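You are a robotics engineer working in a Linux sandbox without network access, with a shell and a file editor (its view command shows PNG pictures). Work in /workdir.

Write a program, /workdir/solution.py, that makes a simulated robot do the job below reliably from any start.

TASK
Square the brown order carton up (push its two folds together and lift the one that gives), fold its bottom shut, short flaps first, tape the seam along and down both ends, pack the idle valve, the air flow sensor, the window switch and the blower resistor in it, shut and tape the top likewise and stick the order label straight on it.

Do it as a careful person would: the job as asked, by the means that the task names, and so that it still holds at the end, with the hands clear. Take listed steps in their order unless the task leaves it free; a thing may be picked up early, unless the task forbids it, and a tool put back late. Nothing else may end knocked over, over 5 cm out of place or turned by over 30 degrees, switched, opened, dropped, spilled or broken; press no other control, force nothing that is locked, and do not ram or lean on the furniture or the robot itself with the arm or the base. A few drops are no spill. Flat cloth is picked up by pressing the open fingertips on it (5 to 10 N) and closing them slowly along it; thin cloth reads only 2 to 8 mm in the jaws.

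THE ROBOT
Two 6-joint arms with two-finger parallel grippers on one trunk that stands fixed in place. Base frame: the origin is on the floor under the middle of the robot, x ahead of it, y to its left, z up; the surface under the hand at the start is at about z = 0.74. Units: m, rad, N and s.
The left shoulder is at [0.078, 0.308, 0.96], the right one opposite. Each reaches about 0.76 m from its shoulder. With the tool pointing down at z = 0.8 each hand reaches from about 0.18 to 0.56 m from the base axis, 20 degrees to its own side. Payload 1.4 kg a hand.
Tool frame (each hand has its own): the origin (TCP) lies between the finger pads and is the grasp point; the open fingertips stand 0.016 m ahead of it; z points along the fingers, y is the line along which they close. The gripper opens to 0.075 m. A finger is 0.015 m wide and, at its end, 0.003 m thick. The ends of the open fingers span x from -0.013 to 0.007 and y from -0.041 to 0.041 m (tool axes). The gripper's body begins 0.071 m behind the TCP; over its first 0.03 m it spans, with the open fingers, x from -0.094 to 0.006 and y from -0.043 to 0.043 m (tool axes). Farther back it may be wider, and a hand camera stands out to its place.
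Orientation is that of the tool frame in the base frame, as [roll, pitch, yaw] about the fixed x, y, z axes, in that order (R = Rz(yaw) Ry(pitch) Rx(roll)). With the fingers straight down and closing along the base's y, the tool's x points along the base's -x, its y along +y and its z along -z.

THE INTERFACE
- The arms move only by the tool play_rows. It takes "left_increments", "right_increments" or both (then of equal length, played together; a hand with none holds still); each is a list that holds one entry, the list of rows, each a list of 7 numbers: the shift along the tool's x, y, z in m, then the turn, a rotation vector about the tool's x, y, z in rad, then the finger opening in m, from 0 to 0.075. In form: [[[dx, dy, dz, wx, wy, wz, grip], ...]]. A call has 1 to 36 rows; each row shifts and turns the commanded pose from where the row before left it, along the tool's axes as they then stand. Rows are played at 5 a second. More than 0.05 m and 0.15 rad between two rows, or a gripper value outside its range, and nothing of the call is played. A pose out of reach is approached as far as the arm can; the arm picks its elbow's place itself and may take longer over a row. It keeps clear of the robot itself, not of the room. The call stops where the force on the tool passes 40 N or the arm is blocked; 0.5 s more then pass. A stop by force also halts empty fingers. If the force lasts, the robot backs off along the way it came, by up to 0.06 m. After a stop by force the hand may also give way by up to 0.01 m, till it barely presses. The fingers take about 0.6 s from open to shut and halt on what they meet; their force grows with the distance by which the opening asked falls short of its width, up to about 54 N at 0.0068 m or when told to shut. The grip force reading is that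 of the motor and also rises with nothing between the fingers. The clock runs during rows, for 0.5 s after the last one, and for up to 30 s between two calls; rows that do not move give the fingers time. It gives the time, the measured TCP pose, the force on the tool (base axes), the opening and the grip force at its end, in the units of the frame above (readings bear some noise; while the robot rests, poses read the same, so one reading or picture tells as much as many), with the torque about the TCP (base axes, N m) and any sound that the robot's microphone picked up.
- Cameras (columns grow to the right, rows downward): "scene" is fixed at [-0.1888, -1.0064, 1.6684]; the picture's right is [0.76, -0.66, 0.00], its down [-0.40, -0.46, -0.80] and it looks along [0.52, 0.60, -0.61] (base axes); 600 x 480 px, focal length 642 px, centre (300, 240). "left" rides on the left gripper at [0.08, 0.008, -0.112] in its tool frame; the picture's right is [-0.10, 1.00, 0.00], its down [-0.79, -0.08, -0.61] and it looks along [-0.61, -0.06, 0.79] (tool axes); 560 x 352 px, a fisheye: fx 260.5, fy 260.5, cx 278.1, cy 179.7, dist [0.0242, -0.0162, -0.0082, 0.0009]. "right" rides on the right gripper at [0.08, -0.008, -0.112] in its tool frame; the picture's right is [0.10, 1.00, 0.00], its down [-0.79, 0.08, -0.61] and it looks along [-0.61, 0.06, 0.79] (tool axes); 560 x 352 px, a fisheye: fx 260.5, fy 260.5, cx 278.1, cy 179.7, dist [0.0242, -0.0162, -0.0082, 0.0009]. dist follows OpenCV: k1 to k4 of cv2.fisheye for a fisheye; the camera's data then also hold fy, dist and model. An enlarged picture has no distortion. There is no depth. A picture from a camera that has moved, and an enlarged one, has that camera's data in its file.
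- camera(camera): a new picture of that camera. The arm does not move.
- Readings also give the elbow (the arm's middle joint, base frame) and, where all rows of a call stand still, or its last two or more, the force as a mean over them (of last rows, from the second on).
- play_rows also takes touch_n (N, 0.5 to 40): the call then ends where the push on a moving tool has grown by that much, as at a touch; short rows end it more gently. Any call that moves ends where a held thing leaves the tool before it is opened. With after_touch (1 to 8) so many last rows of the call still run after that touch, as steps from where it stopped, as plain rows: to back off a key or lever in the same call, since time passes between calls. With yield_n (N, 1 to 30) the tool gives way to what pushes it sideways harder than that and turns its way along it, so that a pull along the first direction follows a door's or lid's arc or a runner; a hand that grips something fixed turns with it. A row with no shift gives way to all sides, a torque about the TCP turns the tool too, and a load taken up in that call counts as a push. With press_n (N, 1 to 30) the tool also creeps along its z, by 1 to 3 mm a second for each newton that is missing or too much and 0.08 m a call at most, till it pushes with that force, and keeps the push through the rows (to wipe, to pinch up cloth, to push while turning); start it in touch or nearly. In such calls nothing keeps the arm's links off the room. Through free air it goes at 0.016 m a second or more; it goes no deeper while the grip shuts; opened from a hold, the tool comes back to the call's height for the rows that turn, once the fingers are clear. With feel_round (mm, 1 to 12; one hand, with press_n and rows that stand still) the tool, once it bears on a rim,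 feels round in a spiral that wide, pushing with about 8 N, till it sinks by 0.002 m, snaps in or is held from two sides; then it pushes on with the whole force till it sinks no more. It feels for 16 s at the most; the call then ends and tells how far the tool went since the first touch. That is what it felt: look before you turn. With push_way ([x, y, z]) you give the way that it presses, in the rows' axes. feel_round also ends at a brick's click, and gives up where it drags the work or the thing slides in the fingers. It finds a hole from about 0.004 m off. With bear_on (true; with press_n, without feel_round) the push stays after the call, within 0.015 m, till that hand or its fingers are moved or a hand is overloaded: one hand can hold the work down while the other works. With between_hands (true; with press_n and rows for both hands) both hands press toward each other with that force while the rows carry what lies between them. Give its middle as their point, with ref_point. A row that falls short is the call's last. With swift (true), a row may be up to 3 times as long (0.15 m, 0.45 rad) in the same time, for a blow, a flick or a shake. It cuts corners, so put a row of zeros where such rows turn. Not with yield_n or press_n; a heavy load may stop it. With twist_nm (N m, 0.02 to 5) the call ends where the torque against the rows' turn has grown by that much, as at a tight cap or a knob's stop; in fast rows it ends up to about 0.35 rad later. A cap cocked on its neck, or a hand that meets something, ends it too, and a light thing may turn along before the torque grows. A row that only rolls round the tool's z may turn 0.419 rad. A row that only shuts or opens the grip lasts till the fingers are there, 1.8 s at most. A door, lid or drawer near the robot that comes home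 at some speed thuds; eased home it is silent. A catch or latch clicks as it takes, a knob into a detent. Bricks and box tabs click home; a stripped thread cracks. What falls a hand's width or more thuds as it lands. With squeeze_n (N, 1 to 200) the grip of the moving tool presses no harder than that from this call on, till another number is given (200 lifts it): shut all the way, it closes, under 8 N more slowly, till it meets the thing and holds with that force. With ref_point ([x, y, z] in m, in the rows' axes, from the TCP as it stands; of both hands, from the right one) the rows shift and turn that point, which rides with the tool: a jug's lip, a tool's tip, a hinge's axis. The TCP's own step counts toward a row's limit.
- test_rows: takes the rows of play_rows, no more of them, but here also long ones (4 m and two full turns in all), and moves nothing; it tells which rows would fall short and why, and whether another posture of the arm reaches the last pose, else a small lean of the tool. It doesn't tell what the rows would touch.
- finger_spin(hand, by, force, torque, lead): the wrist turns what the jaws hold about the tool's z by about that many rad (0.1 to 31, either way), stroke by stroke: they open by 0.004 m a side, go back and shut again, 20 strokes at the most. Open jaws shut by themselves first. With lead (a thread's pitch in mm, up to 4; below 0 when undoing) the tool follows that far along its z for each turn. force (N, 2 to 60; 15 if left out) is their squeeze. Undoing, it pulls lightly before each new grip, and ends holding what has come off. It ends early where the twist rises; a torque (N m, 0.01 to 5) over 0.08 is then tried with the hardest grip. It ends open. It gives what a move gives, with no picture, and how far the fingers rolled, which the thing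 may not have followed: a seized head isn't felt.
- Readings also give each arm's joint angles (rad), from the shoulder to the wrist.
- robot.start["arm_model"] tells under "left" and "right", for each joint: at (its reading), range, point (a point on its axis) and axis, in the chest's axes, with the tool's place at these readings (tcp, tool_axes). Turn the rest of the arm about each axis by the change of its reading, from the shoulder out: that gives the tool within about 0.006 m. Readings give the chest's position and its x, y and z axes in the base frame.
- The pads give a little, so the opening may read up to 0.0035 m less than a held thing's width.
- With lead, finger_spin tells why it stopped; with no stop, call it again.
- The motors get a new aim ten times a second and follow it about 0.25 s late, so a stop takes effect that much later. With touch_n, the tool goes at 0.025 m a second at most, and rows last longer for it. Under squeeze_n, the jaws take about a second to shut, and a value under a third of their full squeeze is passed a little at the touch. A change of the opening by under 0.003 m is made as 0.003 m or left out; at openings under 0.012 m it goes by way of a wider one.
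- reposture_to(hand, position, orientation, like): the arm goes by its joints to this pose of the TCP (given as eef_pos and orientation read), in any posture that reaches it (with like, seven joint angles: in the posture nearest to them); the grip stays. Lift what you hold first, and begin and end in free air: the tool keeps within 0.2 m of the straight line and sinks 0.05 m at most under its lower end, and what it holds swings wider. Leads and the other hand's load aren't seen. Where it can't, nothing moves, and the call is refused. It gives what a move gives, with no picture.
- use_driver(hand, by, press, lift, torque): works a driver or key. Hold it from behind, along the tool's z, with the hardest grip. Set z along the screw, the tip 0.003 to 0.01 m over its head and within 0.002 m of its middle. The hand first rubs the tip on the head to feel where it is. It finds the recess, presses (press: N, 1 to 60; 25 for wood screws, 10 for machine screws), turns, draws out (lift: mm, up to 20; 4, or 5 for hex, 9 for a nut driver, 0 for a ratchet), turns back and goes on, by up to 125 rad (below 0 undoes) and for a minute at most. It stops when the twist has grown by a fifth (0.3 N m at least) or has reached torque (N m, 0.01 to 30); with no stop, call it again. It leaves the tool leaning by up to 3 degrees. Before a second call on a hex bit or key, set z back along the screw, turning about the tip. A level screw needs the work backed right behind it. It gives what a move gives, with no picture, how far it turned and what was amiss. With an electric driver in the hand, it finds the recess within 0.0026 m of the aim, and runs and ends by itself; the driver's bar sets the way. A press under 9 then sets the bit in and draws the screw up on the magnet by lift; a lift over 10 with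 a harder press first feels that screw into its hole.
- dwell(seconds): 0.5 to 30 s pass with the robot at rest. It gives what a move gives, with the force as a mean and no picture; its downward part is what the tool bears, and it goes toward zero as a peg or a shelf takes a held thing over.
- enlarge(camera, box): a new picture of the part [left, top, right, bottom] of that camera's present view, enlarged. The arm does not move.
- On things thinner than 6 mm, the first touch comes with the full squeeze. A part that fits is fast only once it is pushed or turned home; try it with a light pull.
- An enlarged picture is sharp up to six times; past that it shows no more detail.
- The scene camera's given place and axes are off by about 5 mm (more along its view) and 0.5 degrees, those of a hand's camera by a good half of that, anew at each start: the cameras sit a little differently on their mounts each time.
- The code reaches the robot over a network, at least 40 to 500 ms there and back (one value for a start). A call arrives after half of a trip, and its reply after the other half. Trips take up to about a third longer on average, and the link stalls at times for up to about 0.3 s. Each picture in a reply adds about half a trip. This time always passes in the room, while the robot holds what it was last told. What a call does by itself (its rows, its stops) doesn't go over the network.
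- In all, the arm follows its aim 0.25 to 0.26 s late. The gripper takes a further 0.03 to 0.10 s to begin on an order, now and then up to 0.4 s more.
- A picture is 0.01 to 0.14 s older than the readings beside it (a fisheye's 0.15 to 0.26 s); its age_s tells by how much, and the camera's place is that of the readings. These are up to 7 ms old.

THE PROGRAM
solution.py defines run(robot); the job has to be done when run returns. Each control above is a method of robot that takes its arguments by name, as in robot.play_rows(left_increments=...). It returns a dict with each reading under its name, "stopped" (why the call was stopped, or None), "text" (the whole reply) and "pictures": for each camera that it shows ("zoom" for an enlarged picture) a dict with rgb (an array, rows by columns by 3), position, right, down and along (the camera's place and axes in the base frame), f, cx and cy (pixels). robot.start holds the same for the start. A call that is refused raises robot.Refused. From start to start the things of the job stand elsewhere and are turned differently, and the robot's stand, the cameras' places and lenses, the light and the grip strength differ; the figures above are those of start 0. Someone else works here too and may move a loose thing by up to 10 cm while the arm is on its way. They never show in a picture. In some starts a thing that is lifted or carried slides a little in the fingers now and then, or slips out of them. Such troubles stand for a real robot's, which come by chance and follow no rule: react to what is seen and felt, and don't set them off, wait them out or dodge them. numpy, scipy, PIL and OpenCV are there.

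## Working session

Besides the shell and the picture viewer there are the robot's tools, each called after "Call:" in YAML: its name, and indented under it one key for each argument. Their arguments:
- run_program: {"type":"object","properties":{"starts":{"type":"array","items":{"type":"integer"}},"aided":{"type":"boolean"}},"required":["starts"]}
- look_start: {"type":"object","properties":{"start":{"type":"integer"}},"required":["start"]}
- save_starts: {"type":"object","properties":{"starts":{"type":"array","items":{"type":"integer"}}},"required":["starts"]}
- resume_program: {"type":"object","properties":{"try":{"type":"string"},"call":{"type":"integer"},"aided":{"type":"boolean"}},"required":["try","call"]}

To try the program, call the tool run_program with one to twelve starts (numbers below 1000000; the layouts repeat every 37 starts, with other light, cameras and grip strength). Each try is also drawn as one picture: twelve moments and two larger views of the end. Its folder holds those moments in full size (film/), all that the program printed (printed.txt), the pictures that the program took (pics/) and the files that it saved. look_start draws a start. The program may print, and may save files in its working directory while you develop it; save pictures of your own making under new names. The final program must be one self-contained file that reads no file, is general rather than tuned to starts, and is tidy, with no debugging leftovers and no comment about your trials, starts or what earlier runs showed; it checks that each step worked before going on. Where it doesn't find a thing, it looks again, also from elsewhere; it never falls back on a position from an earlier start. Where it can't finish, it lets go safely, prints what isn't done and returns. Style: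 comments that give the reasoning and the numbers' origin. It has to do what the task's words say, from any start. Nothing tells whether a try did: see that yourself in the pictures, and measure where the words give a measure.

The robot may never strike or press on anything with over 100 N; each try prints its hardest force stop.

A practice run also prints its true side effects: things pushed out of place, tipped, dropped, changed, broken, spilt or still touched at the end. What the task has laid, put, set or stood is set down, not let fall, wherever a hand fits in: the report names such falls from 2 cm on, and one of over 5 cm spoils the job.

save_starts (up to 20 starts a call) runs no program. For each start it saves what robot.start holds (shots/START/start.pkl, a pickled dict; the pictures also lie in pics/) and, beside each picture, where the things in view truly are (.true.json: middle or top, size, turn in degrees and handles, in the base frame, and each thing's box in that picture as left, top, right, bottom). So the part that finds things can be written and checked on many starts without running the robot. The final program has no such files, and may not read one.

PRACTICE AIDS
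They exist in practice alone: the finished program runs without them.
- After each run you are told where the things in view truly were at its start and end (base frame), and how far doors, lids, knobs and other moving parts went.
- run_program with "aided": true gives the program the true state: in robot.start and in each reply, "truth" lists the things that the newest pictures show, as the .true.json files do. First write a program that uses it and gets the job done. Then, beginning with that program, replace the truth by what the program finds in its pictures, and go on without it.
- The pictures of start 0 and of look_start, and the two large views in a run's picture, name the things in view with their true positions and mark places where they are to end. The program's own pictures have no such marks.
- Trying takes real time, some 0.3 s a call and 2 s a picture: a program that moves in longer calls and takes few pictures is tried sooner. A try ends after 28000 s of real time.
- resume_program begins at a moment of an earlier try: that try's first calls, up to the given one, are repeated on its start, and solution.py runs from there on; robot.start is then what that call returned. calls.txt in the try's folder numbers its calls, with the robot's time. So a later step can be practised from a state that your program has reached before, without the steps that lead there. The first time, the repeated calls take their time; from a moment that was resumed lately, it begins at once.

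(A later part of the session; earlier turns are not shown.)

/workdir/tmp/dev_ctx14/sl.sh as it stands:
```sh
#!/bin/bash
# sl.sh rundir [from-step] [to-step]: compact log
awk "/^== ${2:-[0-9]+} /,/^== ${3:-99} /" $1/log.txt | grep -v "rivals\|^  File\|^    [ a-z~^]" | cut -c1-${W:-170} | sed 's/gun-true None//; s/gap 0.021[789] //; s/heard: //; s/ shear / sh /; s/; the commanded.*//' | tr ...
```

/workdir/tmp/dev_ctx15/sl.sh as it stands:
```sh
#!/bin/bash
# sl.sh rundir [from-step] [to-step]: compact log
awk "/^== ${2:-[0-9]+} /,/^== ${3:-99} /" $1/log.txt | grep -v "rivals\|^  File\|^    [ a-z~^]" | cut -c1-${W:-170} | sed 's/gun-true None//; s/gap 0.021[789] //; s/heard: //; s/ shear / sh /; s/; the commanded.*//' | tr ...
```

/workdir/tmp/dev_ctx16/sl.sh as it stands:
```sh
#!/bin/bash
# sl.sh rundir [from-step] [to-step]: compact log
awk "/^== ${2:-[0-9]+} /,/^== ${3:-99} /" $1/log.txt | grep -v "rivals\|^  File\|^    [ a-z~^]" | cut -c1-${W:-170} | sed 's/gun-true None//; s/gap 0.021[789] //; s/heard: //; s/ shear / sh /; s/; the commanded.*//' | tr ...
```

```bash
cd /workdir; cat dev/m_tape.py
```

```text
# ------------------------------------------------------------------ taping

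ROLLING = 7.0                                 # N; the tape takes from about 4 N on
RIPS = 14                                     # one for each 0.025 of tape that takes: two on each end and ten along the seam


def gun_grip(slant, rolled=False, along=-0.052):
    """The tool in the gun's frame: on the handle, slant degrees to it, and if rolled with the camera towards the nose."""
    return pose((along, HANDLE_Y, -0.003), frame_zy(rot(Y, slant) @ X, -Y if rolled else Y))


def gun_at(along, height, lean):
    """The gun in the carton's frame, its roller over the seam, its handle leaning towards the near end."""
    R = frame_zx(-Y, rot(Y, -lean) @ -Z)
    return held_at((along, 0, height), R, ROLLER)


# Where the roller goes, as place along the seam, height over it and the handle's lean: up the far end,
# along the seam and down the near end. There the handle has to lean over, or the roll would meet the carton.
OFF_WALL, OFF_TOP = LONG / 2 + CARD + ROLLER_RADIUS, CARD / 2 + ROLLER_RADIUS
UP = [(OFF_WALL, -0.037, 0), (OFF_WALL, -0.01, 5)]
ALONG = [(0.112, OFF_TOP, 15), (0.04, OFF_TOP, 20), (-0.02, OFF_TOP, 24), (-0.07, OFF_TOP, 32), (-0.109, OFF_TOP, 40)]
DOWN = [(-OFF_WALL, -0.014, 52), (-OFF_WALL, -0.034, 52)]
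OUTERMOST = [(0.165, -0.037, 0), (0.138, 0.025, 12), (-0.15, 0.022, 52), (-0.137, -0.06, 52), (-0.142, -0.06, 27), (-0.17, -0.04, 32)]
CUT = (42, 36, 31, 27, 23)                    # as the handle is raised, the blade meets the tape at about 36 degrees
TAPING_GRIP = gun_grip(75, True)
PLAIN_GRIPS = np.array([gun_grip(slant, False, along) for along in (-0.052, -0.085, -0.12) for slant in (75, 90, 60, 45, 32)])


def gun_load(grip):
    return np.c_[at(inv(grip), GUN_BALLS[:, :3]), GUN_BALLS[:, 3]]


class Taping(Carrying):

    def taping_costs(self, frames):
        """How hard the taping is with the carton in each frame. The left arm has to pass the gun on the
        seam's left, so the seam points about at its shoulder, and the right arm must not come round the far end."""
        left, right = (np.linalg.inv(frames) @ (*FOOT[side], 1) for side in SIDES)
        costs = over(length(left[:, :2]) - 0.62, 0.06) + over(-left[:, 1], 0.07) + over(right[:, 0] + 0.1, 0.04)
        poses = frames[costs < 30, None] @ [gun_at(*station) @ TAPING_GRIP for station in UP + ALONG[::4] + DOWN + OUTERMOST]
        costs[costs < 30] += self.strain(RIGHT, poses, self.boxes("carton", "gun"), opening=0.022, alone=True, load=gun_load(TAPING_GRIP)[2:])[1].max(1)
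        return np.minimum(costs, 30) + over(0.07 - self.room_round(frames, hull(self.carton.height)), 0.035)

    def working_costs(self, frames):
        """The same, if the carton drifts as it does while its flaps are folded: by some 0.02 and 6 degrees."""
        return np.mean([self.taping_costs(frames @ standing(0, y, yaw, 0)) for y, yaw in product((-0.015, 0.015), (-4, 8))], 0)

    def workplace(self):
        """Where the carton stands best, and the cost there."""
        places = self.places(range(-80, 1, 5))[0]
        places = places[np.argsort(self.taping_costs(places))[:300]]
        costs = self.working_costs(places) + 2 * remoteness(places, self.carton.frame)
        note(self, RIGHT, [places[costs.argmin()] @ gun_at(*UP[0]) @ TAPING_GRIP], [costs.min()])
        return places[costs.argmin()], costs.min()

    def to_workplace(self, costs_of):
        for attempt in range(9):
            now = costs_of(self.carton.frame[None])[0] if self.carton.frame[2, 2] > 0.5 else np.inf
            print('  work cost %.1f' % now)
            if now < 1.2:
                return
            goal, best = self.workplace()
            if now < 1.2 * best + 0.8 + 0.3 * attempt:
                return
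            self.move_towards(goal)
        raise Failed("the carton cannot be brought within reach")

    def fold_flaps(self):
        """Once one long flap is down, it holds both short ones."""
        for attempt in range(6):
            if self.carton.folded[RIGHT] >= 45:
                if self.fold_long_flap(LEFT):
                    return
                continue
            self.to_workplace(self.working_costs)
            for edge in ENDS:
                self.stroke_flap(edge)
                self.find_carton(**{edge: 60 if self.carton.folded[edge] == 0 else 80})
            self.squeeze_crease(FAR, 160, 4 + 5 * attempt)
            self.find_carton(far=90)
            self.to_workplace(self.working_costs)
            save(self, 'short%d' % self.packed)
            if self.fold_long_flap(RIGHT):
                self.carton.folded[NEAR] = 85
        raise Failed("the long flaps do not fold")

    def look_for_gun(self):
        self.solids["gun"], views = gun_boxes(self.gun), []
        points = np.vstack(corners_of(self.solids["gun"]))
        self.make_room(RIGHT)
        for again in range(5):
            views.append(self.look_at(RIGHT, points, 0.3 + 0.05 * again, again))
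            with suppress(Failed):
                if again:
                    return self.find_gun(views[-2:])
        raise Failed("the tape gun is not in sight")

    def grip_costs(self, places, grips):
        """For the gun lying in each place, how hard each grip is."""
        poses = (places[:, None] @ grips).reshape(-1, 4, 4)
        costs = [self.strain(RIGHT, pose(z * Z) @ poses, self.boxes("gun"), touching=6, opening=0.06, alone=True)[1] for z in (0, 0.05)]
        return np.maximum(*costs).reshape(len(places), -1) + 0.07 * np.arange(len(grips))

    def shift_gun(self, place):
        costs = self.grip_costs(np.array([self.gun, place]), PLAIN_GRIPS).max(0)
        note(self, RIGHT, [self.gun @ PLAIN_GRIPS[costs.argmin()]], [costs.min()])
        self.take_gun(PLAIN_GRIPS[costs.argmin()])
        self.lay_gun(place)
        self.look_for_gun()

    def shifting_costs(self, places):
        """How hard it is to lay the gun in each place, with a grip that also suits it where it lies."""
        taking = self.grip_costs(self.gun[None], PLAIN_GRIPS)[0]
        best = np.argsort(taking)[:3]
        return np.maximum(self.grip_costs(places, PLAIN_GRIPS[best]), taking[best]).min(1)

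    def lay_gun_ready(self):
        """For taping the hand has to hold the gun the other way round, which the wrist seldom allows where it lies.
        So it is first laid down turned, well clear of the carton. If its handle is out of reach, it is dragged nearer."""
        for _ in range(3):
            if self.shifting_costs(self.gun[None])[0] > 3.5:
                self.gun = self.draw_in(self.gun, self.solids["gun"], GUN_TOP, 14, lambda places: self.grip_costs(places, PLAIN_GRIPS).min(1))
                self.look_for_gun()
        places = all_standing(np.arange(0.27, 0.6, 0.03), np.arange(-0.78, -0.35, 0.03), range(0, 101, 10), self.gun[2, 3])
        corners = at_each(places, np.vstack(corners_of(gun_boxes(pose()))))
        room = {name: np.min([box.distance(corners).min(1) for box in boxes], 0) for name, boxes in self.solids.items() if boxes and name != "gun"}
        costs = (self.grip_costs(places, TAPING_GRIP[None])[:, 0] + self.shifting_costs(places) + 2 * remoteness(places, self.gun)
                 + over(0.02 - within(self.outline, corners).min(1), 0.03) + over(0.17 - room["carton"], 0.06)
                 + over(0.05 - np.min([*room.values()], 0), 0.02))
        note(self, RIGHT, [places[costs.argmin()] @ TAPING_GRIP], [costs.min()])
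        self.shift_gun(places[costs.argmin()])

    def clear_gun(self):
        """It is picked up early if it cramps the hand that lifts the fold."""
        if self.plan_opening(self.flat)[3] > 1.3 and min(box.distance(at(self.flat, FOLDS[1])) for box in self.solids["gun"]) < 0.12:
            self.look_for_gun()
            self.lay_gun_ready()

    def return_gun(self):
        """It is laid as near to its old place as the arm reaches, and dragged the rest of the way."""
        inward = unit((FOOT[RIGHT] - self.gun_home[:3, 3]) * (1, 1, 0))
        places = pose(np.arange(0, 0.12, 0.015)[:, None] * inward) @ self.gun_home
        self.look_for_gun()
        for attempt in range(5):
            distance, turn = apart(self.gun, self.gun_home)
            if distance < 0.02 + 0.005 * attempt and turn < 0.15 + 0.07 * attempt:
                return
            k = (self.shifting_costs(places) + 40 * remoteness(places, self.gun_home)).argmin()
            if k > 1 and distance < 0.015 * k + 0.02 and turn < 0.2:
                self.drag({RIGHT: np.linspace(at(self.gun, GUN_TOP), at(self.gun_home, GUN_TOP), 3)}, 14, self.boxes("gun"))
                self.gun = self.gun_home
                self.look_for_gun()
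            else:
                self.shift_gun(places[k])
        print("The tape gun is not quite back in its place.")

    def take_gun(self, grip):
        arm, T = self.arm[RIGHT], self.gun @ grip
        self.go(RIGHT, pose(0.05 * Z) @ T, 0.06)
        handle = Patch(self.look(RIGHT), "red", T[:3, 3], 0.15).under([at(self.gun, GUN_SHAPE[1])])
        print('  handle %.2f' % agreement(handle), np.abs(handle).sum())
        if agreement(handle) < -0.1:
            raise Missed("the tape gun has been moved")
        self.line({RIGHT: T}, pace=0.012)
        self.settle(RIGHT)
        self.grasp(RIGHT, (0.018, 0.026), 200)
        self.gun_hold, into_tool = grip, inv(grip)
        arm.weight, arm.weight_at, arm.push_at = GUN_WEIGHT, at(into_tool, GUN_BALANCE), at(into_tool, ROLLER)
        arm.load = gun_load(grip)
        del self.solids["gun"]
        self.line({RIGHT: pose(0.03 * Z) @ T}, pace=0.012, rest=2)
        gun_error(self)
        if abs(arm.gap - arm.held) > 0.002:
            raise Missed("the tape gun has turned in the jaws")

    def lay_gun(self, place):
        grip = inv(self.gun) @ self.arm[RIGHT].taken_at
        self.make_room(RIGHT)
        self.set_down(RIGHT, [pose(z * Z) @ place @ grip for z in (0.045, 0)])
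        self.expect_gun(place)
        with suppress(Missed):                # far out the hand cannot rise as high
            self.line({RIGHT: pose(0.065 * Z) @ place @ grip})

    def rolling(self, station):
        return self.carton.frame @ gun_at(*station) @ self.gun_hold

    def find_gun_in_hand(self):
        """It may have slid between the jaws. The hand's camera shows the dark groove round the roll's hub."""
        self.wait(0.5)
        view = View(RIGHT, self.call("camera", camera=RIGHT)["pictures"][RIGHT])
        view.frame = TAPING_GRIP @ self.eye[RIGHT][0]
        dark = cv2.GaussianBlur(cv2.morphologyEx(view.light, cv2.MORPH_BLACKHAT, np.ones((9, 9))), (0, 0), 1.5)
        slips = grid(range(-15, 25), np.arange(-1.5, 2, 0.5), range(-22, 16)) / 1000
        darkness = view.sample(dark, GROOVE + slips[:, None]).mean(1)
        print('  in hand %.2f' % darkness.max(), slips[darkness.argmax()] * 1000)
        DRY or cv2.imwrite('hand%04d.png' % NCALL[0], view.rgb[..., ::-1])
        if darkness.max() < 0.5:              # it is about 0.85 on the groove
            raise Missed("the tape gun has slid in the jaws")
        self.gun_hold = pose(-slips[darkness.argmax()]) @ TAPING_GRIP
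        self.arm[RIGHT].push_at = at(inv(self.gun_hold), ROLLER)

    def holding_pose(self, options, opening, lift, stations, *also):
        boxes = self.boxes("carton") + self.carton.boxes(**SHUT)
        taken = swept(RIGHT, [self.carton.frame @ gun_at(*station) @ TAPING_GRIP for station in stations], gun_load(TAPING_GRIP))
        return self.beside(LEFT, options, lift, boxes, opening, np.vstack([taken, *also]))

    def hold_flaps(self):
        """The long flaps spring back to 45 degrees. The right hand lays its fingers across both edges and presses
        straight down, so that the carton stays put. Then the left takes over, with a finger on each flap."""
        across = pose(0.018 * self.carton.frame[:3, 1]) @ self.plan_stroke(RIGHT, LEFT, [79], True, 0.04)[0][0]
        along, skew, lean, turned = grid((-0.075, -0.06, -0.045), range(-20, 21, 10), range(-30, 61, 5), (1, -1)).T
        (ahead, aside), lean, opening = arm_plane(np.radians(skew)), np.radians(lean)[:, None], 0.055
        R = frame_zy(np.sin(lean) * ahead - np.cos(lean) * Z, turned[:, None] * aside)
        options, above = self.carton.frame @ held_at(along[:, None] * X + CARD / 2 * Z, R), pose((FLAP + 0.005) * Z)
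        T = self.holding_pose(options, opening, FLAP, UP + ALONG[:2], swept(RIGHT, [across, above @ across]))
        note(self, RIGHT, [across], [0])
        self.go_both({LEFT: above @ T, RIGHT: above @ across})
        self.settle(*SIDES, within=0.003)
        self.line({RIGHT: pose(0.045 * Z) @ across}, pace=0.012)
        self.line({RIGHT: across}, pace=0.004, push={RIGHT: -12 * Z})
        trace(self, RIGHT, 'across')
        if self.arm[RIGHT].tip[2] > at(across, TIP)[2] + 0.025:
            raise Missed("the long flaps do not shut")
        self.line({LEFT: pose(0.03 * Z) @ T}, pace=0.015, grip={LEFT: opening})
        self.line({LEFT: T}, pace=0.004, push={LEFT: -18 * Z})
        trace(self, LEFT, 'hold')
        self.line({RIGHT: pose(0.05 * Z) @ across}, pace=0.008, push={RIGHT: 0 * Z})
        trace(self, LEFT, 'alone')
        self.find_carton(**SHUT)

    def hold_beside(self):
        """The shut left hand on the left flap, near its wall."""
        spots = at(self.carton.frame, grid((-0.06, -0.02, 0.02), (0.055, 0.068), [CARD / 2]))
        options = np.concatenate([held_at(spot, attitudes(LEFT, spot, range(10, 61, 5), rolls=range(-90, 91, 30))) for spot in spots])
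        T = self.holding_pose(options, 0, 0.025, ALONG[1:] + DOWN + [(-0.14, -0.06, 27)])
        self.line({LEFT: pose(0.03 * Z) @ self.arm[LEFT].aim}, pace=0.006, push={LEFT: 0 * Z})
        self.go(LEFT, pose(0.025 * Z) @ T, 0)
        self.line({LEFT: T}, pace=0.006)
        self.stay([LEFT], 5, push={LEFT: -16 * Z})

    def roller(self):
        """Where it is, in the carton's frame."""
        return at(inv(self.carton.frame) @ self.arm[RIGHT].tool, self.arm[RIGHT].push_at)

    def press_roller(self, station, push):
        self.line({RIGHT: self.rolling(station)}, pace=0.005)
        self.stay([RIGHT], 4, push={RIGHT: self.carton.frame[:3, :3] @ push})
        gun_error(self, 1)

    def roll(self, *stations):
        """The drag bends the wrist aside, by about 0.006 for each newton. So the hand pushes back towards the seam."""
        for station in stations:
            back = np.clip(-self.roller()[1] / 0.006, -2, 2) * self.carton.frame[:3, 1]
            self.line({RIGHT: self.rolling(station)}, pace=0.005, push={RIGHT: self.arm[RIGHT].push + back})
            gun_error(self, 1)

    def swing(self, *stations):
        """Round a corner through the air, for the roller would jump off the edge."""
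        self.line({RIGHT: self.rolling(stations[0])}, pace=0.003, push={RIGHT: 0 * Z})
        self.line({RIGHT: [*map(self.rolling, stations[1:])]}, pace=0.008)

    def check_strip(self, rips):
        if self.heard.count("rip") < rips or "snap" in self.heard:
            self.line({RIGHT: pose(0.06 * Z) @ self.arm[RIGHT].aim}, pace=0.005, push={RIGHT: 0 * Z})
            raise Missed("the tape has not taken")

    def lay_strip(self):
        """The tape rips off its roll as it takes, and snaps when it is cut. Tells whether one whole strip was heard."""
        self.go(RIGHT, self.rolling(OUTERMOST[0]))
        self.find_gun_in_hand()
        self.line({RIGHT: self.rolling(OUTERMOST[0])})
        self.settle(RIGHT)
        self.heard = ""
        self.press_roller(UP[0], -6 * X)
        self.roll(UP[1])
        # The touch tells where the ends are; the joints give unseen by 0.005 under this push.
        self.carton.frame = self.carton.frame @ pose(np.clip(self.roller()[0] - OFF_WALL + 0.006, -0.015, 0.025) * X)
        self.swing((0.14, 0, 8), (0.138, 0.025, 12), (0.112, 0.028, 15))
        self.press_roller(ALONG[0], -ROLLING * Z)
        self.roll(ALONG[1])
        self.check_strip(3)
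        self.hold_beside()
        self.roll(*ALONG[2:])
        self.check_strip(9)
        self.swing((-0.12, 0.025, 42), (-0.145, 0.022, 52), (-0.15, -0.014, 52))
        wanted = max(self.heard.count("rip") + 2, RIPS)
        self.press_roller(DOWN[0], 6 * X)
        self.roll(DOWN[1])
        depth = DOWN[-1][1]
        for _ in range(7):
            if self.heard.count("rip") < wanted and "snap" not in self.heard:
                depth -= 0.006
                self.line({RIGHT: self.rolling((-OFF_WALL, depth, 52))}, rest=1)
        gun_error(self)
        for k, lean in enumerate(CUT):
            self.line({RIGHT: self.rolling((-OFF_WALL - 0.0015 * k, depth - 0.003 * (k + 1), lean))}, pace=0.006, rest=1)
            gun_error(self)
            if self.heard.endswith("snap"):
                break
        self.swing((-0.155, depth - 0.01, 32), (-0.17, -0.04, 32))
        self.line({LEFT: pose(0.04 * Z) @ self.arm[LEFT].aim}, pace=0.006, push={LEFT: 0 * Z})
        return max(strip.count("rip") for strip in self.heard.split("snap")) >= RIPS

    def tape_seam(self):
        """The tape only takes within half its width of the seam. After two failures the gun is also aimed a little aside."""
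        for aside in (0, 0, 0.007, -0.007) * 3:
            self.to_workplace(self.taping_costs)
            self.look_for_gun()
            if self.grip_costs(self.gun[None], TAPING_GRIP[None])[0, 0] > 1.5:
                self.lay_gun_ready()
            whole = False; save(self, 'ready%d' % self.packed)
            try:
                self.hold_flaps()
                self.carton.frame = self.carton.frame @ pose(aside * Y)
                self.take_gun(TAPING_GRIP)
                whole = self.lay_strip()
                self.lay_gun(self.gun)
            except Missed as trouble:
                print('MISSED', trouble)
                self.let_go()
                self.look_for_gun()
            sprung = Carton(self.carton.frame, self.carton.height, self.carton.shear, {**SHUT, LEFT: 45, RIGHT: 45})
            if self.find_carton([sprung], **SHUT) > 0.3 and self.carton.folded == SHUT and whole:
                self.taped = True
                return
        raise Failed("the tape does not take")
```

```bash
cd /workdir; for s in 116 122; do echo "--- $s"; grep -A9 "SAVED shoved" runs/103_start$s/log.txt | cut -c1-200; done; echo; for f in runs/094_*/log.txt runs/103_*/log.txt; do echo -n "${f:14:3} "; grep -h "r in err\|l in err\| 80 err\| 85 err\| 136 err" $f | head -4 | grep -o "[lr] \(in\|0\|80\|85\|136\) err \[[^]]*\] \[[^]]*\]" | sed 's/ err//; s/\.//g' | awk -F'[][]' '{split($4,f," "); printf "%s[%s]%s ", $1,$2,($1~/85|136/?"F" f[3]:"")}' | tr -s ' '; echo; done; python3 - <<'E'
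import cv2,numpy as np
ims=[cv2.imread(f) for f in ('runs/103_start116/seen0328.jpg','runs/103_start122/seen0338.jpg')]
W=max(i.shape[1] for i in ims)
cv2.imwrite('tmp/a.png',np.vstack([np.pad(i,((0,0),(0,W-i.shape[1]),(0,0))) for i in ims]))
E
```

```text
--- 116
SAVED shoved after call 310 t=733
quarter_turn right[0.15] [(-19, 60, -75)]
   l up err [ 1. -4.  6.] [-10.  14.  -2.]
   r up err [-2.  5.  0.] [-4. -2. -3.]
   t=756.8 bbf=90 fbf=90 lbf=90 lw=89  box [ 0.467 -0.299  0.892] yaw -79.3 z [-0.98 -0.19  0.04]
  seen [328] t=767 match 0.982 [ 0.431 -0.302  0.793] yaw -77.5 shear 0.0 moved [-36.  -5.] | true lw=89 [-36.  -3. -54.] 1.3
  rivals [(35097, -0.0, 0, 473, 0.0), (34713, 0.0, -4683, -2231, -0.98), (34817, 1.0, 0, -203, 0.0)]
SAVED s7 after call 328 t=767
== 7 packing the parts [328] t=767
  work cost 12.8
--- 122
SAVED shoved after call 321 t=715
quarter_turn right[0.05] [(-22, 60, -77)]
   l up err [ 3. -5. 10.] [-9. 13. -1.]
   r up err [-5.  4.  1.] [-3. -4. -2.]
   t=739.3 bbf=90 fbf=90 lbf=90 rbf=90 lw=90  box [ 0.464 -0.215  0.895] yaw -70.1 z [-0.94 -0.34  0.07]
  seen [338] t=749 match 0.961 [ 0.407 -0.232  0.79 ] yaw -70.5 shear 0.0 moved [-37.  -9.] | true lw=90 [-61. -17. -50.] -1.2
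  rivals [(36771, -0.0, 0, 208, 0.0), (36160, 0.0, -5203, -2427, -0.99), (36297, 1.0, 0, 0, 0.0)]
SAVED s7 after call 338 t=749
== 7 packing the parts [338] t=749
  work cost 6.3

100 r in [ 0 -12 3] l 0 [-4 0 3] r 0 [-2 7 4] l 80 [-4 -0 3] r 80 [-8 14 -1] r 85 [-7 -6 -7]F8 r 136 [-0 -4 -2]F5 
101 r in [ 1 -6 -1] l 0 [-10 2 3] r 0 [-8 24 8] r in [-2 -3 -0] l 0 [-5 -2 3] r 0 [-7 21 8] r in [-0 -5 -0] l 0 [-6 -1 3] r 0 [-4 8 1] l 80 [-6 -2 3] r 80 [-9 11 -3] 
102 r in [ 1 -9 4] l 0 [-4 -1 1] r 0 [ 3 10 4] l 80 [-4 -1 1] r 80 [-3 13 -2] r 85 [ -4 -14 -9]F8 r 136 [ 2 -4 -4]F6 
103 r in [-1 2 1] l 0 [-5 -1 8] r 0 [-1 9 2] l 80 [-5 -1 9] r 80 [-14 22 -3] r 85 [ -7 -9 -10]F7 r 136 [ 1 -4 -3]F4 
104 r in [ 1 -7 1] l 0 [-2 -3 1] r 0 [-1 2 1] l 80 [-2 -3 1] r 80 [-12 14 -3] r 85 [ -8 -9 -10]F8 r 136 [ 1 -6 -4]F6 
105 r in [-2 -7 3] l 0 [-5 -3 7] r 0 [-3 -4 3] l 80 [-5 -7 6] r 80 [-2 14 -2] r 85 [-7 -2 -9]F7 r 136 [-5 -5 -5]F6 
106 r in [ -2 -12 5] l 0 [-3 0 -1] r 0 [ 6 16 13] r in [-3 -7 4] l 0 [-6 2 -3] r 0 [ 7 17 12] r in [-4 -6 4] l 0 [-3 1 -2] r 0 [2 6 6] r in [-3 -6 4] l 0 [-4 -1 -2] r 0 [ 6 17 9] 
107 r in [ -1 -10 3] l 0 [-4 -0 1] r 0 [4 2 4] l 80 [-2 1 1] r 80 [-4 8 -2] r 85 [-5 -7 -7]F7 r 136 [-1 -5 -2]F6 
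108 r in [ -0 -11 5] l 0 [-5 -2 -0] r 0 [2 7 6] l 80 [-4 -1 -0] r 80 [-1 16 0] r 85 [ -4 -10 -6]F10 r 136 [-1 -5 -1]F5 
109 r in [ 1 -4 2] l 0 [-0 -1 2] r 0 [0 7 3] l 80 [ 0 -0 1] r 80 [-12 19 -2] r 85 [-6 -9 -8]F8 r 136 [ 1 -5 -3]F3 
110 r in [-1 -1 -1] l 0 [-4 3 0] r 0 [-2 11 0] l 80 [-4 3 0] r 80 [-13 18 -6] r 85 [ -7 -11 -12]F7 r 136 [-5 -4 -5]F1 
111 r in [-3 -8 2] l 0 [-7 -1 -1] r 0 [-1 4 3] l 80 [-7 -0 -2] r 80 [-8 13 -4] r 85 [-10 -9 -10]F8 r 136 [-3 -6 -5]F5 
112 r in [-0 -4 2] l 0 [-3 -3 1] r 0 [-1 4 2] l 80 [2 3 1] r 80 [-11 21 -4] r 85 [-11 -5 -10]F7 r 136 [-4 -2 -5]F5 
113 
114 r in [ -5 -13 7] l 0 [-0 -4 1] r 0 [2 6 8] l 80 [12 4 2] r 80 [-4 18 -4] r 85 [-18 -7 -20]F1 r 136 [-13 1 -13]F2 
115 
116 r in [-2 -6 4] l 0 [-8 4 1] r 0 [4 9 6] l 80 [-6 2 1] r 80 [-3 14 5] r 85 [-5 -7 -1]F11 r 136 [3 1 6]F9 
117 r in [ 0 -6 1] l 0 [-12 -17 4] r 0 [ 6 33 11] r in [ 0 -7 1] l 0 [-6 0 -6] r 0 [ 3 11 5] l 80 [ -3 6 -10] r 80 [-4 10 -1] r 85 [ -5 -14 -16]F1 
118 r in [-3 -8 6] l 0 [-5 -3 5] r 0 [2 9 7] l 80 [-5 -3 5] r 80 [-6 22 -0] r 85 [-7 -3 -7]F8 r 136 [-8 -2 -9]F5 
119 r in [ 2 -8 5] l 0 [-0 -3 6] r 0 [6 5 6] l 80 [ 2 -1 6] r 80 [-3 16 0] r 85 [-3 -5 -5]F8 r 136 [ 3 -4 -1]F6 
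120 r in [-2 -2 2] l 0 [-4 1 -1] r 0 [-2 4 3] l 80 [-4 1 -1] r 80 [ 1 7 -1] r 85 [ -5 -7 -10]F7 r 136 [-6 -6 -5]F3 
121 r in [ 1 -8 4] l 0 [-3 1 2] r 0 [0 7 3] l 80 [-3 0 2] r 80 [-10 19 -2] r 85 [-2 -8 -8]F8 r 136 [ 1 -3 -2]F3 
122 r in [ 3 -8 2] l 0 [-8 -2 -4] r 0 [0 2 2] l 80 [-5 2 -4] r 80 [-3 11 -2] r 85 [ -5 -10 -10]F6 r 136 [-2 -5 -5]F5 
123 r in [ 3 -8 2] l 0 [-4 0 0] r 0 [-1 6 3] l 80 [-4 1 0] r 80 [-3 9 -2] r 85 [ -0 -10 -7]F6 r 136 [ -2 -10 -11]F3 
```

View /workdir/tmp/a.png

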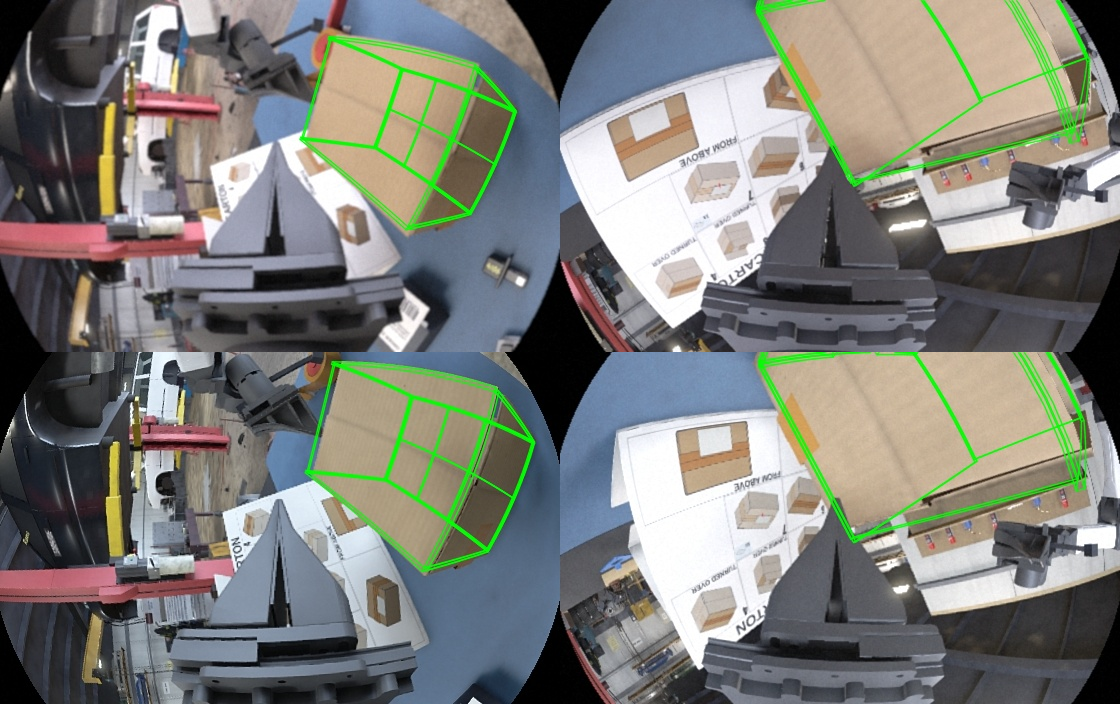

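```bash
cd /workdir; echo --- 118; dev/sl.sh runs/103_start118 3 | cut -c1-5200; echo --- 123; dev/sl.sh runs/103_start123 11 | cut -c1-1500; cat dev/m_label.py
```

```text
--- 118
== 3 standing it up [116] t=251|workplace right[3.44] [(67, 49, -18)]|workplace right[8.47] [(63, 56, -23)]|lay_ready right[2.18] [(9, 4, -25)]| parts [122] 0.495 -0.084 y2 m-0.64 | 0.494 -0.081 y0 m0.00|MISSED a part has been moved| seen [131] t=293 match 0.990 [0.438 -0.291 0.818] yaw -96.0 sh 1.9 moved [1 0] | true lw=94 [7 -2 -7] 1.2| parts [134] 0.429 0.038 y-23 m0.98 | 0.548 0.058 y78 m0.88 | 0.584 -0.104 y-73 m0.60 | 0.499 -0.030 y0 m0.61|workplace right[6.62] [(62, 57, -24)]|lay_ready right[2.23] [(9, 4, -25)]| parts [138] 0.503 -0.025 y0 m0.65 | 0.499 -0.030 y0 m0.00|gap 0.0495| r down 0.0495 err [0 -2 1] [0 -1 2]|workplace right[6.62] [(62, 57, -24)]|lay_ready right[8.06] [(20, 9, -51)]| parts [150] 0.584 -0.094 y-72 m0.80 | 0.584 -0.104 y-73 m0.00|gap 0.036| r down 0.0360 err [-2 -1 2] [-0 -0 1]|workplace right[3.59] [(67, 49, -18)]| work cost inf|workplace right[3.59] [(67, 49, -18)]|carry_towards left[0.71 1015 1000 ] [(83, 1, 77), (59, -16, 5)]| l pinch 0.0030 err [4 -3 11] [-1 -3 -2]| l over 0.0030 err [6 3 3] [-8 5 -4]| seen [175] t=412 match 0.960 [0.512 -0.16 0.867] yaw -49.9 sh -7.7 moved [-8 15] | true lw=84 [12 27 1] 8.0| work cost 3.4|workplace right[3.04] [(67, 49, -18)]|SAVED s4 after call 175 t=412|== 4 folding the bottom [175] t=412| work cost 3.4|workplace right[3.04] [(67, 49, -18)]|stroke_flap left[0.24 inf 0.45 0.54] [(75, -17, -38), (75, -15, -29), (75, -13, -19), (75, -12, -19), (70, -12, -19), (65, -12, -19), (55, -11, -10), (50, -10, 0)]| l 0.0 err [1 1 -1] [-1 -0 6]| l 15 err [2 3 -2] [-4 4 8]| l 30 err [4 3 -4] [-3 3 7]| l 50 err [4 4 -6] [-2 4 5]| l 70 err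 [-2 10 -26] [-2 4 3]| l 88 err [-3 12 -24] [-5 5 3]| l 106 err [-1 6 -11] [-5 6 2]| l 120 err [-1 5 -7] [-5 6 2]| seen [189] t=446 match 0.988 [0.492 -0.143 0.867] yaw -53.7 sh -2.3 moved [-20 17] | true lbf=68 lw=88 [4 10 -7] -0.6|stroke_flap right[inf 5.17 2.11 1.24] [(28, -37, -67), (26, -38, -64), (24, -39, -61), (22, -40, -58), (22, -29, -61), (22, -16, -55), (12, -13, -47), (13, -13, -48)]| r 0.0 err [-2 4 0] [5 3 5]| r 15 err [1 2 1] [6 1 7]| r 30 err [1 2 3] [3 0 8]| r 50 err [-0 2 7] [-1 -0 6]| r 70 err [2 -3 6] [4 3 6]| r 88 err [3 -6 3] [-6 -2 2]| r 106 err [17 3 11] [-5 0 4]| r 120 err [16 4 11] [0 0 6]| seen [203] t=474 match 0.902 [0.488 -0.142 0.867] yaw -50.1 sh -0.1 moved [-3 0] | true lbf=67 rbf=62 lw=88 [-2 10 -7] 1.9|squeeze_crease right[1062.02 3.68] [(20, -6, -31), (15, 4, -32), (13, 8, -32), (13, 8, -33), (15, 4, -33)]| r 160 err [-2 1 1] [6 1 3]| seen [212] t=497 match 0.962 [0.499 -0.155 0.867] yaw -47.1 sh 0.8 moved [10 -13] | true lbf=67 rbf=92 lw=92 [3 10 -7] 1.1| work cost 3.8|workplace right[3.08] [(67, 49, -18)]|SAVED short0 after call 212 t=497|stroke_flap right[0.01] [(60, 59, 17), (63, 55, 10), (65, 52, 3), (66, 50, 4), (61, 48, 4), (56, 47, 4)]|beside left[0.67 1038.15] [(39, 17, -18)]| l hold err [1 1 -5] [0 -2 4]| r 0.0 err [-1 -1 1] [-0 1 7]| r 15 err [1 -2 1] [-6 -2 10]| r 30 err [4 -1 -1] [-2 -0 10]| r 50 err [3 -2 -12] [-0 -0 6]| r 70 err [-1 -5 -17] [-2 -0 4]| r 88 err [3 -3 -2] [-6 -1 6]| seen [226] t=529 match 0.942 [0.494 -0.161 0.867] yaw -48.2 sh 0.3 moved [-5 -6] | true fbf=46 lbf=86 lw=91 [5 5 -7] 0.9|stroke_flap right[0.33] [(36, 69, -11), (27, 69, -15), (19, 68, -19), (13, 69, -15), (6, 67, -18), (11, 45, -21)]| r 0.0 err [-2 -1 1] [6 -0 6]| r 15 err [3 1 2] [-2 2 5]| r 30 err [5 3 7] [-0 4 10]| r 50 err [-3 -0 -3] [1 -0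 8]| r 70 err [-0 -3 -22] [3 4 13]| r 88 err [-16 14 1] [-2 3 7]| seen [237] t=554 match 0.954 [0.498 -0.166 0.867] yaw -50.6 sh 0.0 moved [3 -5] | true bbf=52 fbf=40 lbf=88 lw=89 [1 2 -7] 0.5|SAVED s5 after call 237 t=554|== 5 taping the bottom [237] t=554| work cost 3.6|workplace right[3.06] [(67, 49, -18)]| gun [243] match 0.98 [0.449 -0.724 0.76 ] 10 [5 7 -6] 1.4|lay_gun_ready right[0.43] [(4, 14, 106)]|shift_gun right[0.21] [(18, 42, -65)]| handle 0.70 1000.7455| [252] roller [513 -291 -121] F [1 1 -7] | r down 0.0219 err [0 -1 8] [0 -0 -2]| gun [266] match 0.96 [0.48 -0.658 0.76 ] 20 [5 12 -6] -0.5|SAVED ready0 after call 266 t=601|beside left[0.47 1029.04] [(46, -22, 20)]|hold_flaps right[0] [(64, 17, -63)]| r across err [7 8 27] [-2 1 19]|MISSED the long flaps do not shut| >> [278] thud, thud| gun [284] match 0.96 [0.48 -0.661 0.76 ] 21 [5 9 -6] 0.8| seen [285] t=643 match -0.002 [0.301 -0.375 0.867] yaw -71.2 sh 0.0 moved [-197 -210] | true bbf=67 fbf=47 lbf=88 lw=89 [-172 -196 -24] -19.2| seen [289] t=651 match 0.890 [0.203 0.084 0.867] yaw -98.3 sh 0.0 moved [-295 250] | true | work cost 114.2|workplace right[4.08] [(67, 49, -18)]|shove right[3.36 1535.98 1411.23] [(-1, 15, -4)]| shove from [0.203 0.084] -98 to [0.292 0.09 ] -74 goal [0.52 -0.175] -50| seen [297] t=674 match 0.504 [0.207 0.152 0.867] yaw -93.1 sh 0.0 moved [-85 63] | true | seen [301] t=681 match 0.531 [0.249 0.378 0.867] yaw -60.2 sh 0.0 moved [-43 288] | true | seen [305] t=686 match 0.907 [0.325 0.394 0.867] yaw -98.2 sh 0.0 moved [32 304] | true | work cost 113.0|workplace right[4.46] [(67, 49, -18)]|shove left[0 1727.77 1597.56] [(-10, -29, -5)]| shove from [0.325 0.394] -98 to [0.325 0.304] -81 goal [0.52 -0.175] -50| seen [313] t=714 match 0.812 [0.276 0.412 0.867]
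--- 123
== 11 laying the label on [699] t=1664| cost here 1.0 best 1.0|stick_label left[1.05] [(65, 69, 72), (60, 49, 78)]| hanging [0.0005 0.0007 7.9492 19.0418] 0.58580846| hanging [-0.0004 -0.0017 5.466 18.0378] 0.7374744| hanging [-0.0007 -0.003 4.1004 17.9617] 0.78753066|MISSED the label does not hang in the jaws| seen [731] t=1734 match 0.993 [0.494 -0.148 0.786] yaw -47.6 sh 0.0 moved [2 -3] | true btf=90 ftf=90 ltf=90 rtf=90 lw=91 [0 9 -4] 1.7| cost here 1.0 best 1.0|Traceback (most recent call last):|<run_path>.Failed: the label is not in sight|| t=1760.5 btf=90|

# ------------------------------------------------------------------ the label
# Held by its free end, the tab, it bends a third of the way along, and the rest droops by 15 degrees.

TAB, REST, DROOP = LABEL[0] / 3, LABEL[0] * 2 / 3, 15
# Ways to hold the tab: place along its edge, turn on it and which way round. The jaws take 0.018 of the 0.024 that overhang.
TAB_HOLDS = grid((-0.02, 0, 0.02), range(-45, 46, 15), (1, -1))
TAB_WAYS = arm_plane(np.radians(TAB_HOLDS[:, 1]))[0]
TAB_GRIPS = held_at(TAB_HOLDS[:, :1] * Y + (0.018 - TAB - 0.007 * np.abs(TAB_WAYS[:, 1:2])) * X, frame_zy(TAB_WAYS, TAB_HOLDS[:, 2:] * Z))


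def tab_frame(bend):
    """On the bend, turned with the tab, in the frame of the lying label."""
    return pose((TAB - LABEL[0] / 2) * X, rot(Y, bend))


def hanging_boxes(tab, droop=DROOP):
    half = LABEL[1] / 2
    return [Box(tab, (-TAB, -half, 0), (0, half, 0)), Box(tab @ pose(R=rot(Y, droop)), (0, -half, 0), (REST, half, 0))]


class Labelling(Packing):

    def look_for_label(self):
        points = Box(self.label, -LABEL / 2, LABEL / 2).corners()
        side = min(SIDES, key=lambda side: length(points[0] - FOOT[side]))
        self.make_room(side)
        self.find_label([self.look_at(side, points, 0.25, again) for again in range(2)])

    def bend_costs(self, side, labels, bends, boxes):
        """For each label and grip the best bend of the tab, and its cost."""
        poses = np.array([labels[:, None] @ tab_frame(bend) @ TAB_GRIPS for bend in bends])
        costs = np.max([self.strain(side, pose(z * Z) @ poses, boxes, touching=10, opening=0.02, alone=True)[1] for z in (0, 0.06)], 0)
        costs += (np.array(bends)[:, None, None] / 40) ** 2
        return np.array(bends)[costs.argmin(0)], costs.min(0)

    def plan_label(self, frame):
        """It goes amid either long flap, either way round, as the sheet shows it."""
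        places = np.array([frame @ standing(0, y, yaw, CARD / 2) for y in (FLAP / 2, -FLAP / 2) for yaw in (0, 180)])
        boxes, plans = self.boxes("carton") + [hull(WALL, CARD / 2).placed(frame)], []
        for side in SIDES:
            first, taking = self.bend_costs(side, self.label @ pose([0 * X, -0.03 * X - 0.015 * Z]), (10, 20, 30), boxes)
            last, laying = self.bend_costs(side, places, (22, 32, 42), boxes)
            laying += over(length(places[:, None, :2, 3] - FOOT[other(side)][:2]) - 0.62, 0.04)       # the other hand has to help
            costs = taking.max(0) + laying + 15 * np.abs(TAB_HOLDS[:, 0]) + (TAB_HOLDS[:, 1] / 50) ** 2
            place, hold = np.unravel_index(costs.argmin(), costs.shape)
            plans.append((costs.min(), side, TAB_GRIPS[hold], first[0, hold], places[place], last[place, hold]))
        return min(plans, key=lambda plan: plan[0])

    def take_label(self, side, grip, bend):
        T, ahead = self.label @ tab_frame(bend) @ grip, self.label[:3, 0]
        self.make_room(side)
        self.go(side, pose(-0.03 * ahead) @ T, 0.055)
        self.line({side: T}, pace=0.008)
        self.settle(side)
        self.set_grip(side, 0, 6, squeeze_n=200)
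        self.line({side: pose(0.012 * ahead + 0.07 * Z) @ T}, pace=0.005)
        balls = at(inv(grip) @ pose(R=rot(Y, DROOP)), grid((0.01, 0.04, 0.065), (-0.025, 0.025), [0]))
        self.arm[side].load = np.c_[balls, np.full(len(balls), 0.018)]

    def true_grip(self, side, grip):
        """How the label really hangs in the jaws, as the other hand sees it."""
        arm = self.arm[side]
        tab, load, arm.load = arm.tool @ inv(grip), arm.load, arm.load[:0]
        self.solids["label"], views = hanging_boxes(tab), []
        for again in range(3):
            views.append(self.look_at(other(side), np.vstack(corners_of(self.solids["label"])), 0.25, again))
            found, match = fit(patches_of(views, "paper", at(tab, 0.02 * X), 0.1),
                               lambda x, y, yaw, droop: corners_of(hanging_boxes(tab @ standing(x, y, yaw, 0), droop)),
                               np.array([0, 0, 0, DROOP]), (0.004, 0.004, 6, 3))
            print('  hanging', found, match); DRY or cv2.imwrite('seen%04d.jpg' % NCALL[0], overlay(views[-1], hanging_boxes(tab @ standing(*found[:3], 0), found[3])))
            if match > 0.8:
                del self.solids["label"]
                return inv(standing(*found[:3], 0)) @ grip
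        del self.solids["label"]
        raise Missed("the label does not hang in the jaws")

    def lay_label(self, side, grip, place, bend):
        """Its far edge comes down first, where it belongs, and the hand swings round that edge. Then the other
        hand presses it on, so that the glue lets go of the lower finger."""
        helper, ahead = other(side), place[:3, 0]
        swing = [pose(REST * ((1 - np.cos(angle)) * ahead + np.sin(angle) * Z)) @ place @ tab_frame(bend)
                 for angle in np.radians(np.linspace(bend + DROOP, 0, 5))]
        self.go(side, pose(0.035 * Z) @ swing[0] @ grip)
        grip = self.true_grip(side, grip)
        self.line({side: pose(0.02 * Z) @ swing[0] @ grip}, pace=0.005)
        self.settle(side, within=0.001)
        self.line({side: swing[0] @ grip}, pace=0.003)
        self.line({side: [tab @ grip for tab in swing]}, pace=0.003)
        save(self, 'laid')
        spots = at(place, grid((0.03, 0.045), (-0.02, 0, 0.02), [0]))
        options = np.concatenate([poking(spot, attitudes(helper, spot, range(-20, 61, 10)), Z) for spot in spots])
        press = self.beside(helper, options, 0.03, self.boxes(), 0, swept(side, [swing[-1] @ grip], self.arm[side].load))
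        self.go(helper, pose(0.03 * Z) @ press, 0)
        self.press_on(helper, press)
        # The hand rises as it opens, so that the lower finger stays where it is.
        opened = pose(0.008 * swing[-1][:3, 2]) @ swing[-1] @ grip
        self.line({side: opened}, pace=0.002, grip={side: 0.016})
        self.line({side: pose(-0.04 * swing[-1][:3, 0]) @ opened}, pace=0.004)
        self.line({helper: pose(0.03 * Z) @ press}, pace=0.006, push={helper: 0 * Z})

    def press_on(self, side, T):
        self.line({side: T}, pace=0.006)
        self.stay([side], 5, push={side: -8 * Z})

    def smooth_label(self):
        """A fingertip presses on all of it in turn; a stroke would drag the carton along."""
        place = self.carton.frame @ self.label_on_carton
        moves = pose(grid((0.044, 0, -0.044), (0, -0.025, 0.025), [0]) @ place[:3, :3].T)
        plans = [(*self.easiest(side, poking(place[:3, 3], attitudes(side, place[:3, 3], range(-20, 51, 10), (-15, 0, 15)), Z),
                                moves, self.boxes(), touching=4, opening=0, alone=True), side) for side in SIDES]
        T, cost, side = min(plans, key=lambda plan: plan[1] + plan[0][2, 2])
        note(self, side, [T], [cost])
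        self.make_room(side)
        self.go(side, pose(0.03 * Z) @ moves[0] @ T, 0)
        for move in moves:
            self.line({side: pose(0.015 * Z) @ move @ T}, pace=0.012)
            self.press_on(side, move @ T)
            trace(self, side, 'press')
            self.line({side: pose(0.015 * Z) @ move @ T}, pace=0.005, push={side: 0 * Z})
        self.check_label(place)

    def check_label(self, place):
        points, views = Box(place, -LABEL / 2, LABEL / 2).corners(), []
        for side in SIDES:
            self.make_room(side)
            views.append(self.look_at(side, points, 0.3))
            found, match = fit(patches_of(views, "paper", place[:3, 3], 0.1), lambda *move: [Box(place @ standing(*move, 0), -LABEL / 2, LABEL / 2).corners()],
                               np.zeros(3), (0.006, 0.006, 4))
            print('  label', found, match); label_true(self, side)
            if match > 0.8 and abs(found[2]) < 6:
                return
        raise Failed("the label does not sit straight on the carton")

    def stick_label(self):
        for _ in range(4):
            frame = self.carton.frame
            places, room = self.places(heading(frame[:3, 0]) + np.array([-15, 0, 15, 30]))
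            goal = self.better_place(frame, places[np.argsort(over(0.1 - room, 0.04) + 6 * remoteness(places, frame))[:150:10]],
                                     lambda place: self.plan_label(place)[0], 1.5)
            if goal is None:
                break
            self.shove_carton(goal)
        self.look_for_label()
        cost, side, grip, first, place, last = self.plan_label(self.carton.frame)
        note(self, side, [self.label @ tab_frame(first) @ grip, place @ tab_frame(last) @ grip], [cost])
        self.take_label(side, grip, first)
        self.lay_label(side, grip, place, last)
        self.label_on_carton = inv(self.carton.frame) @ place
```

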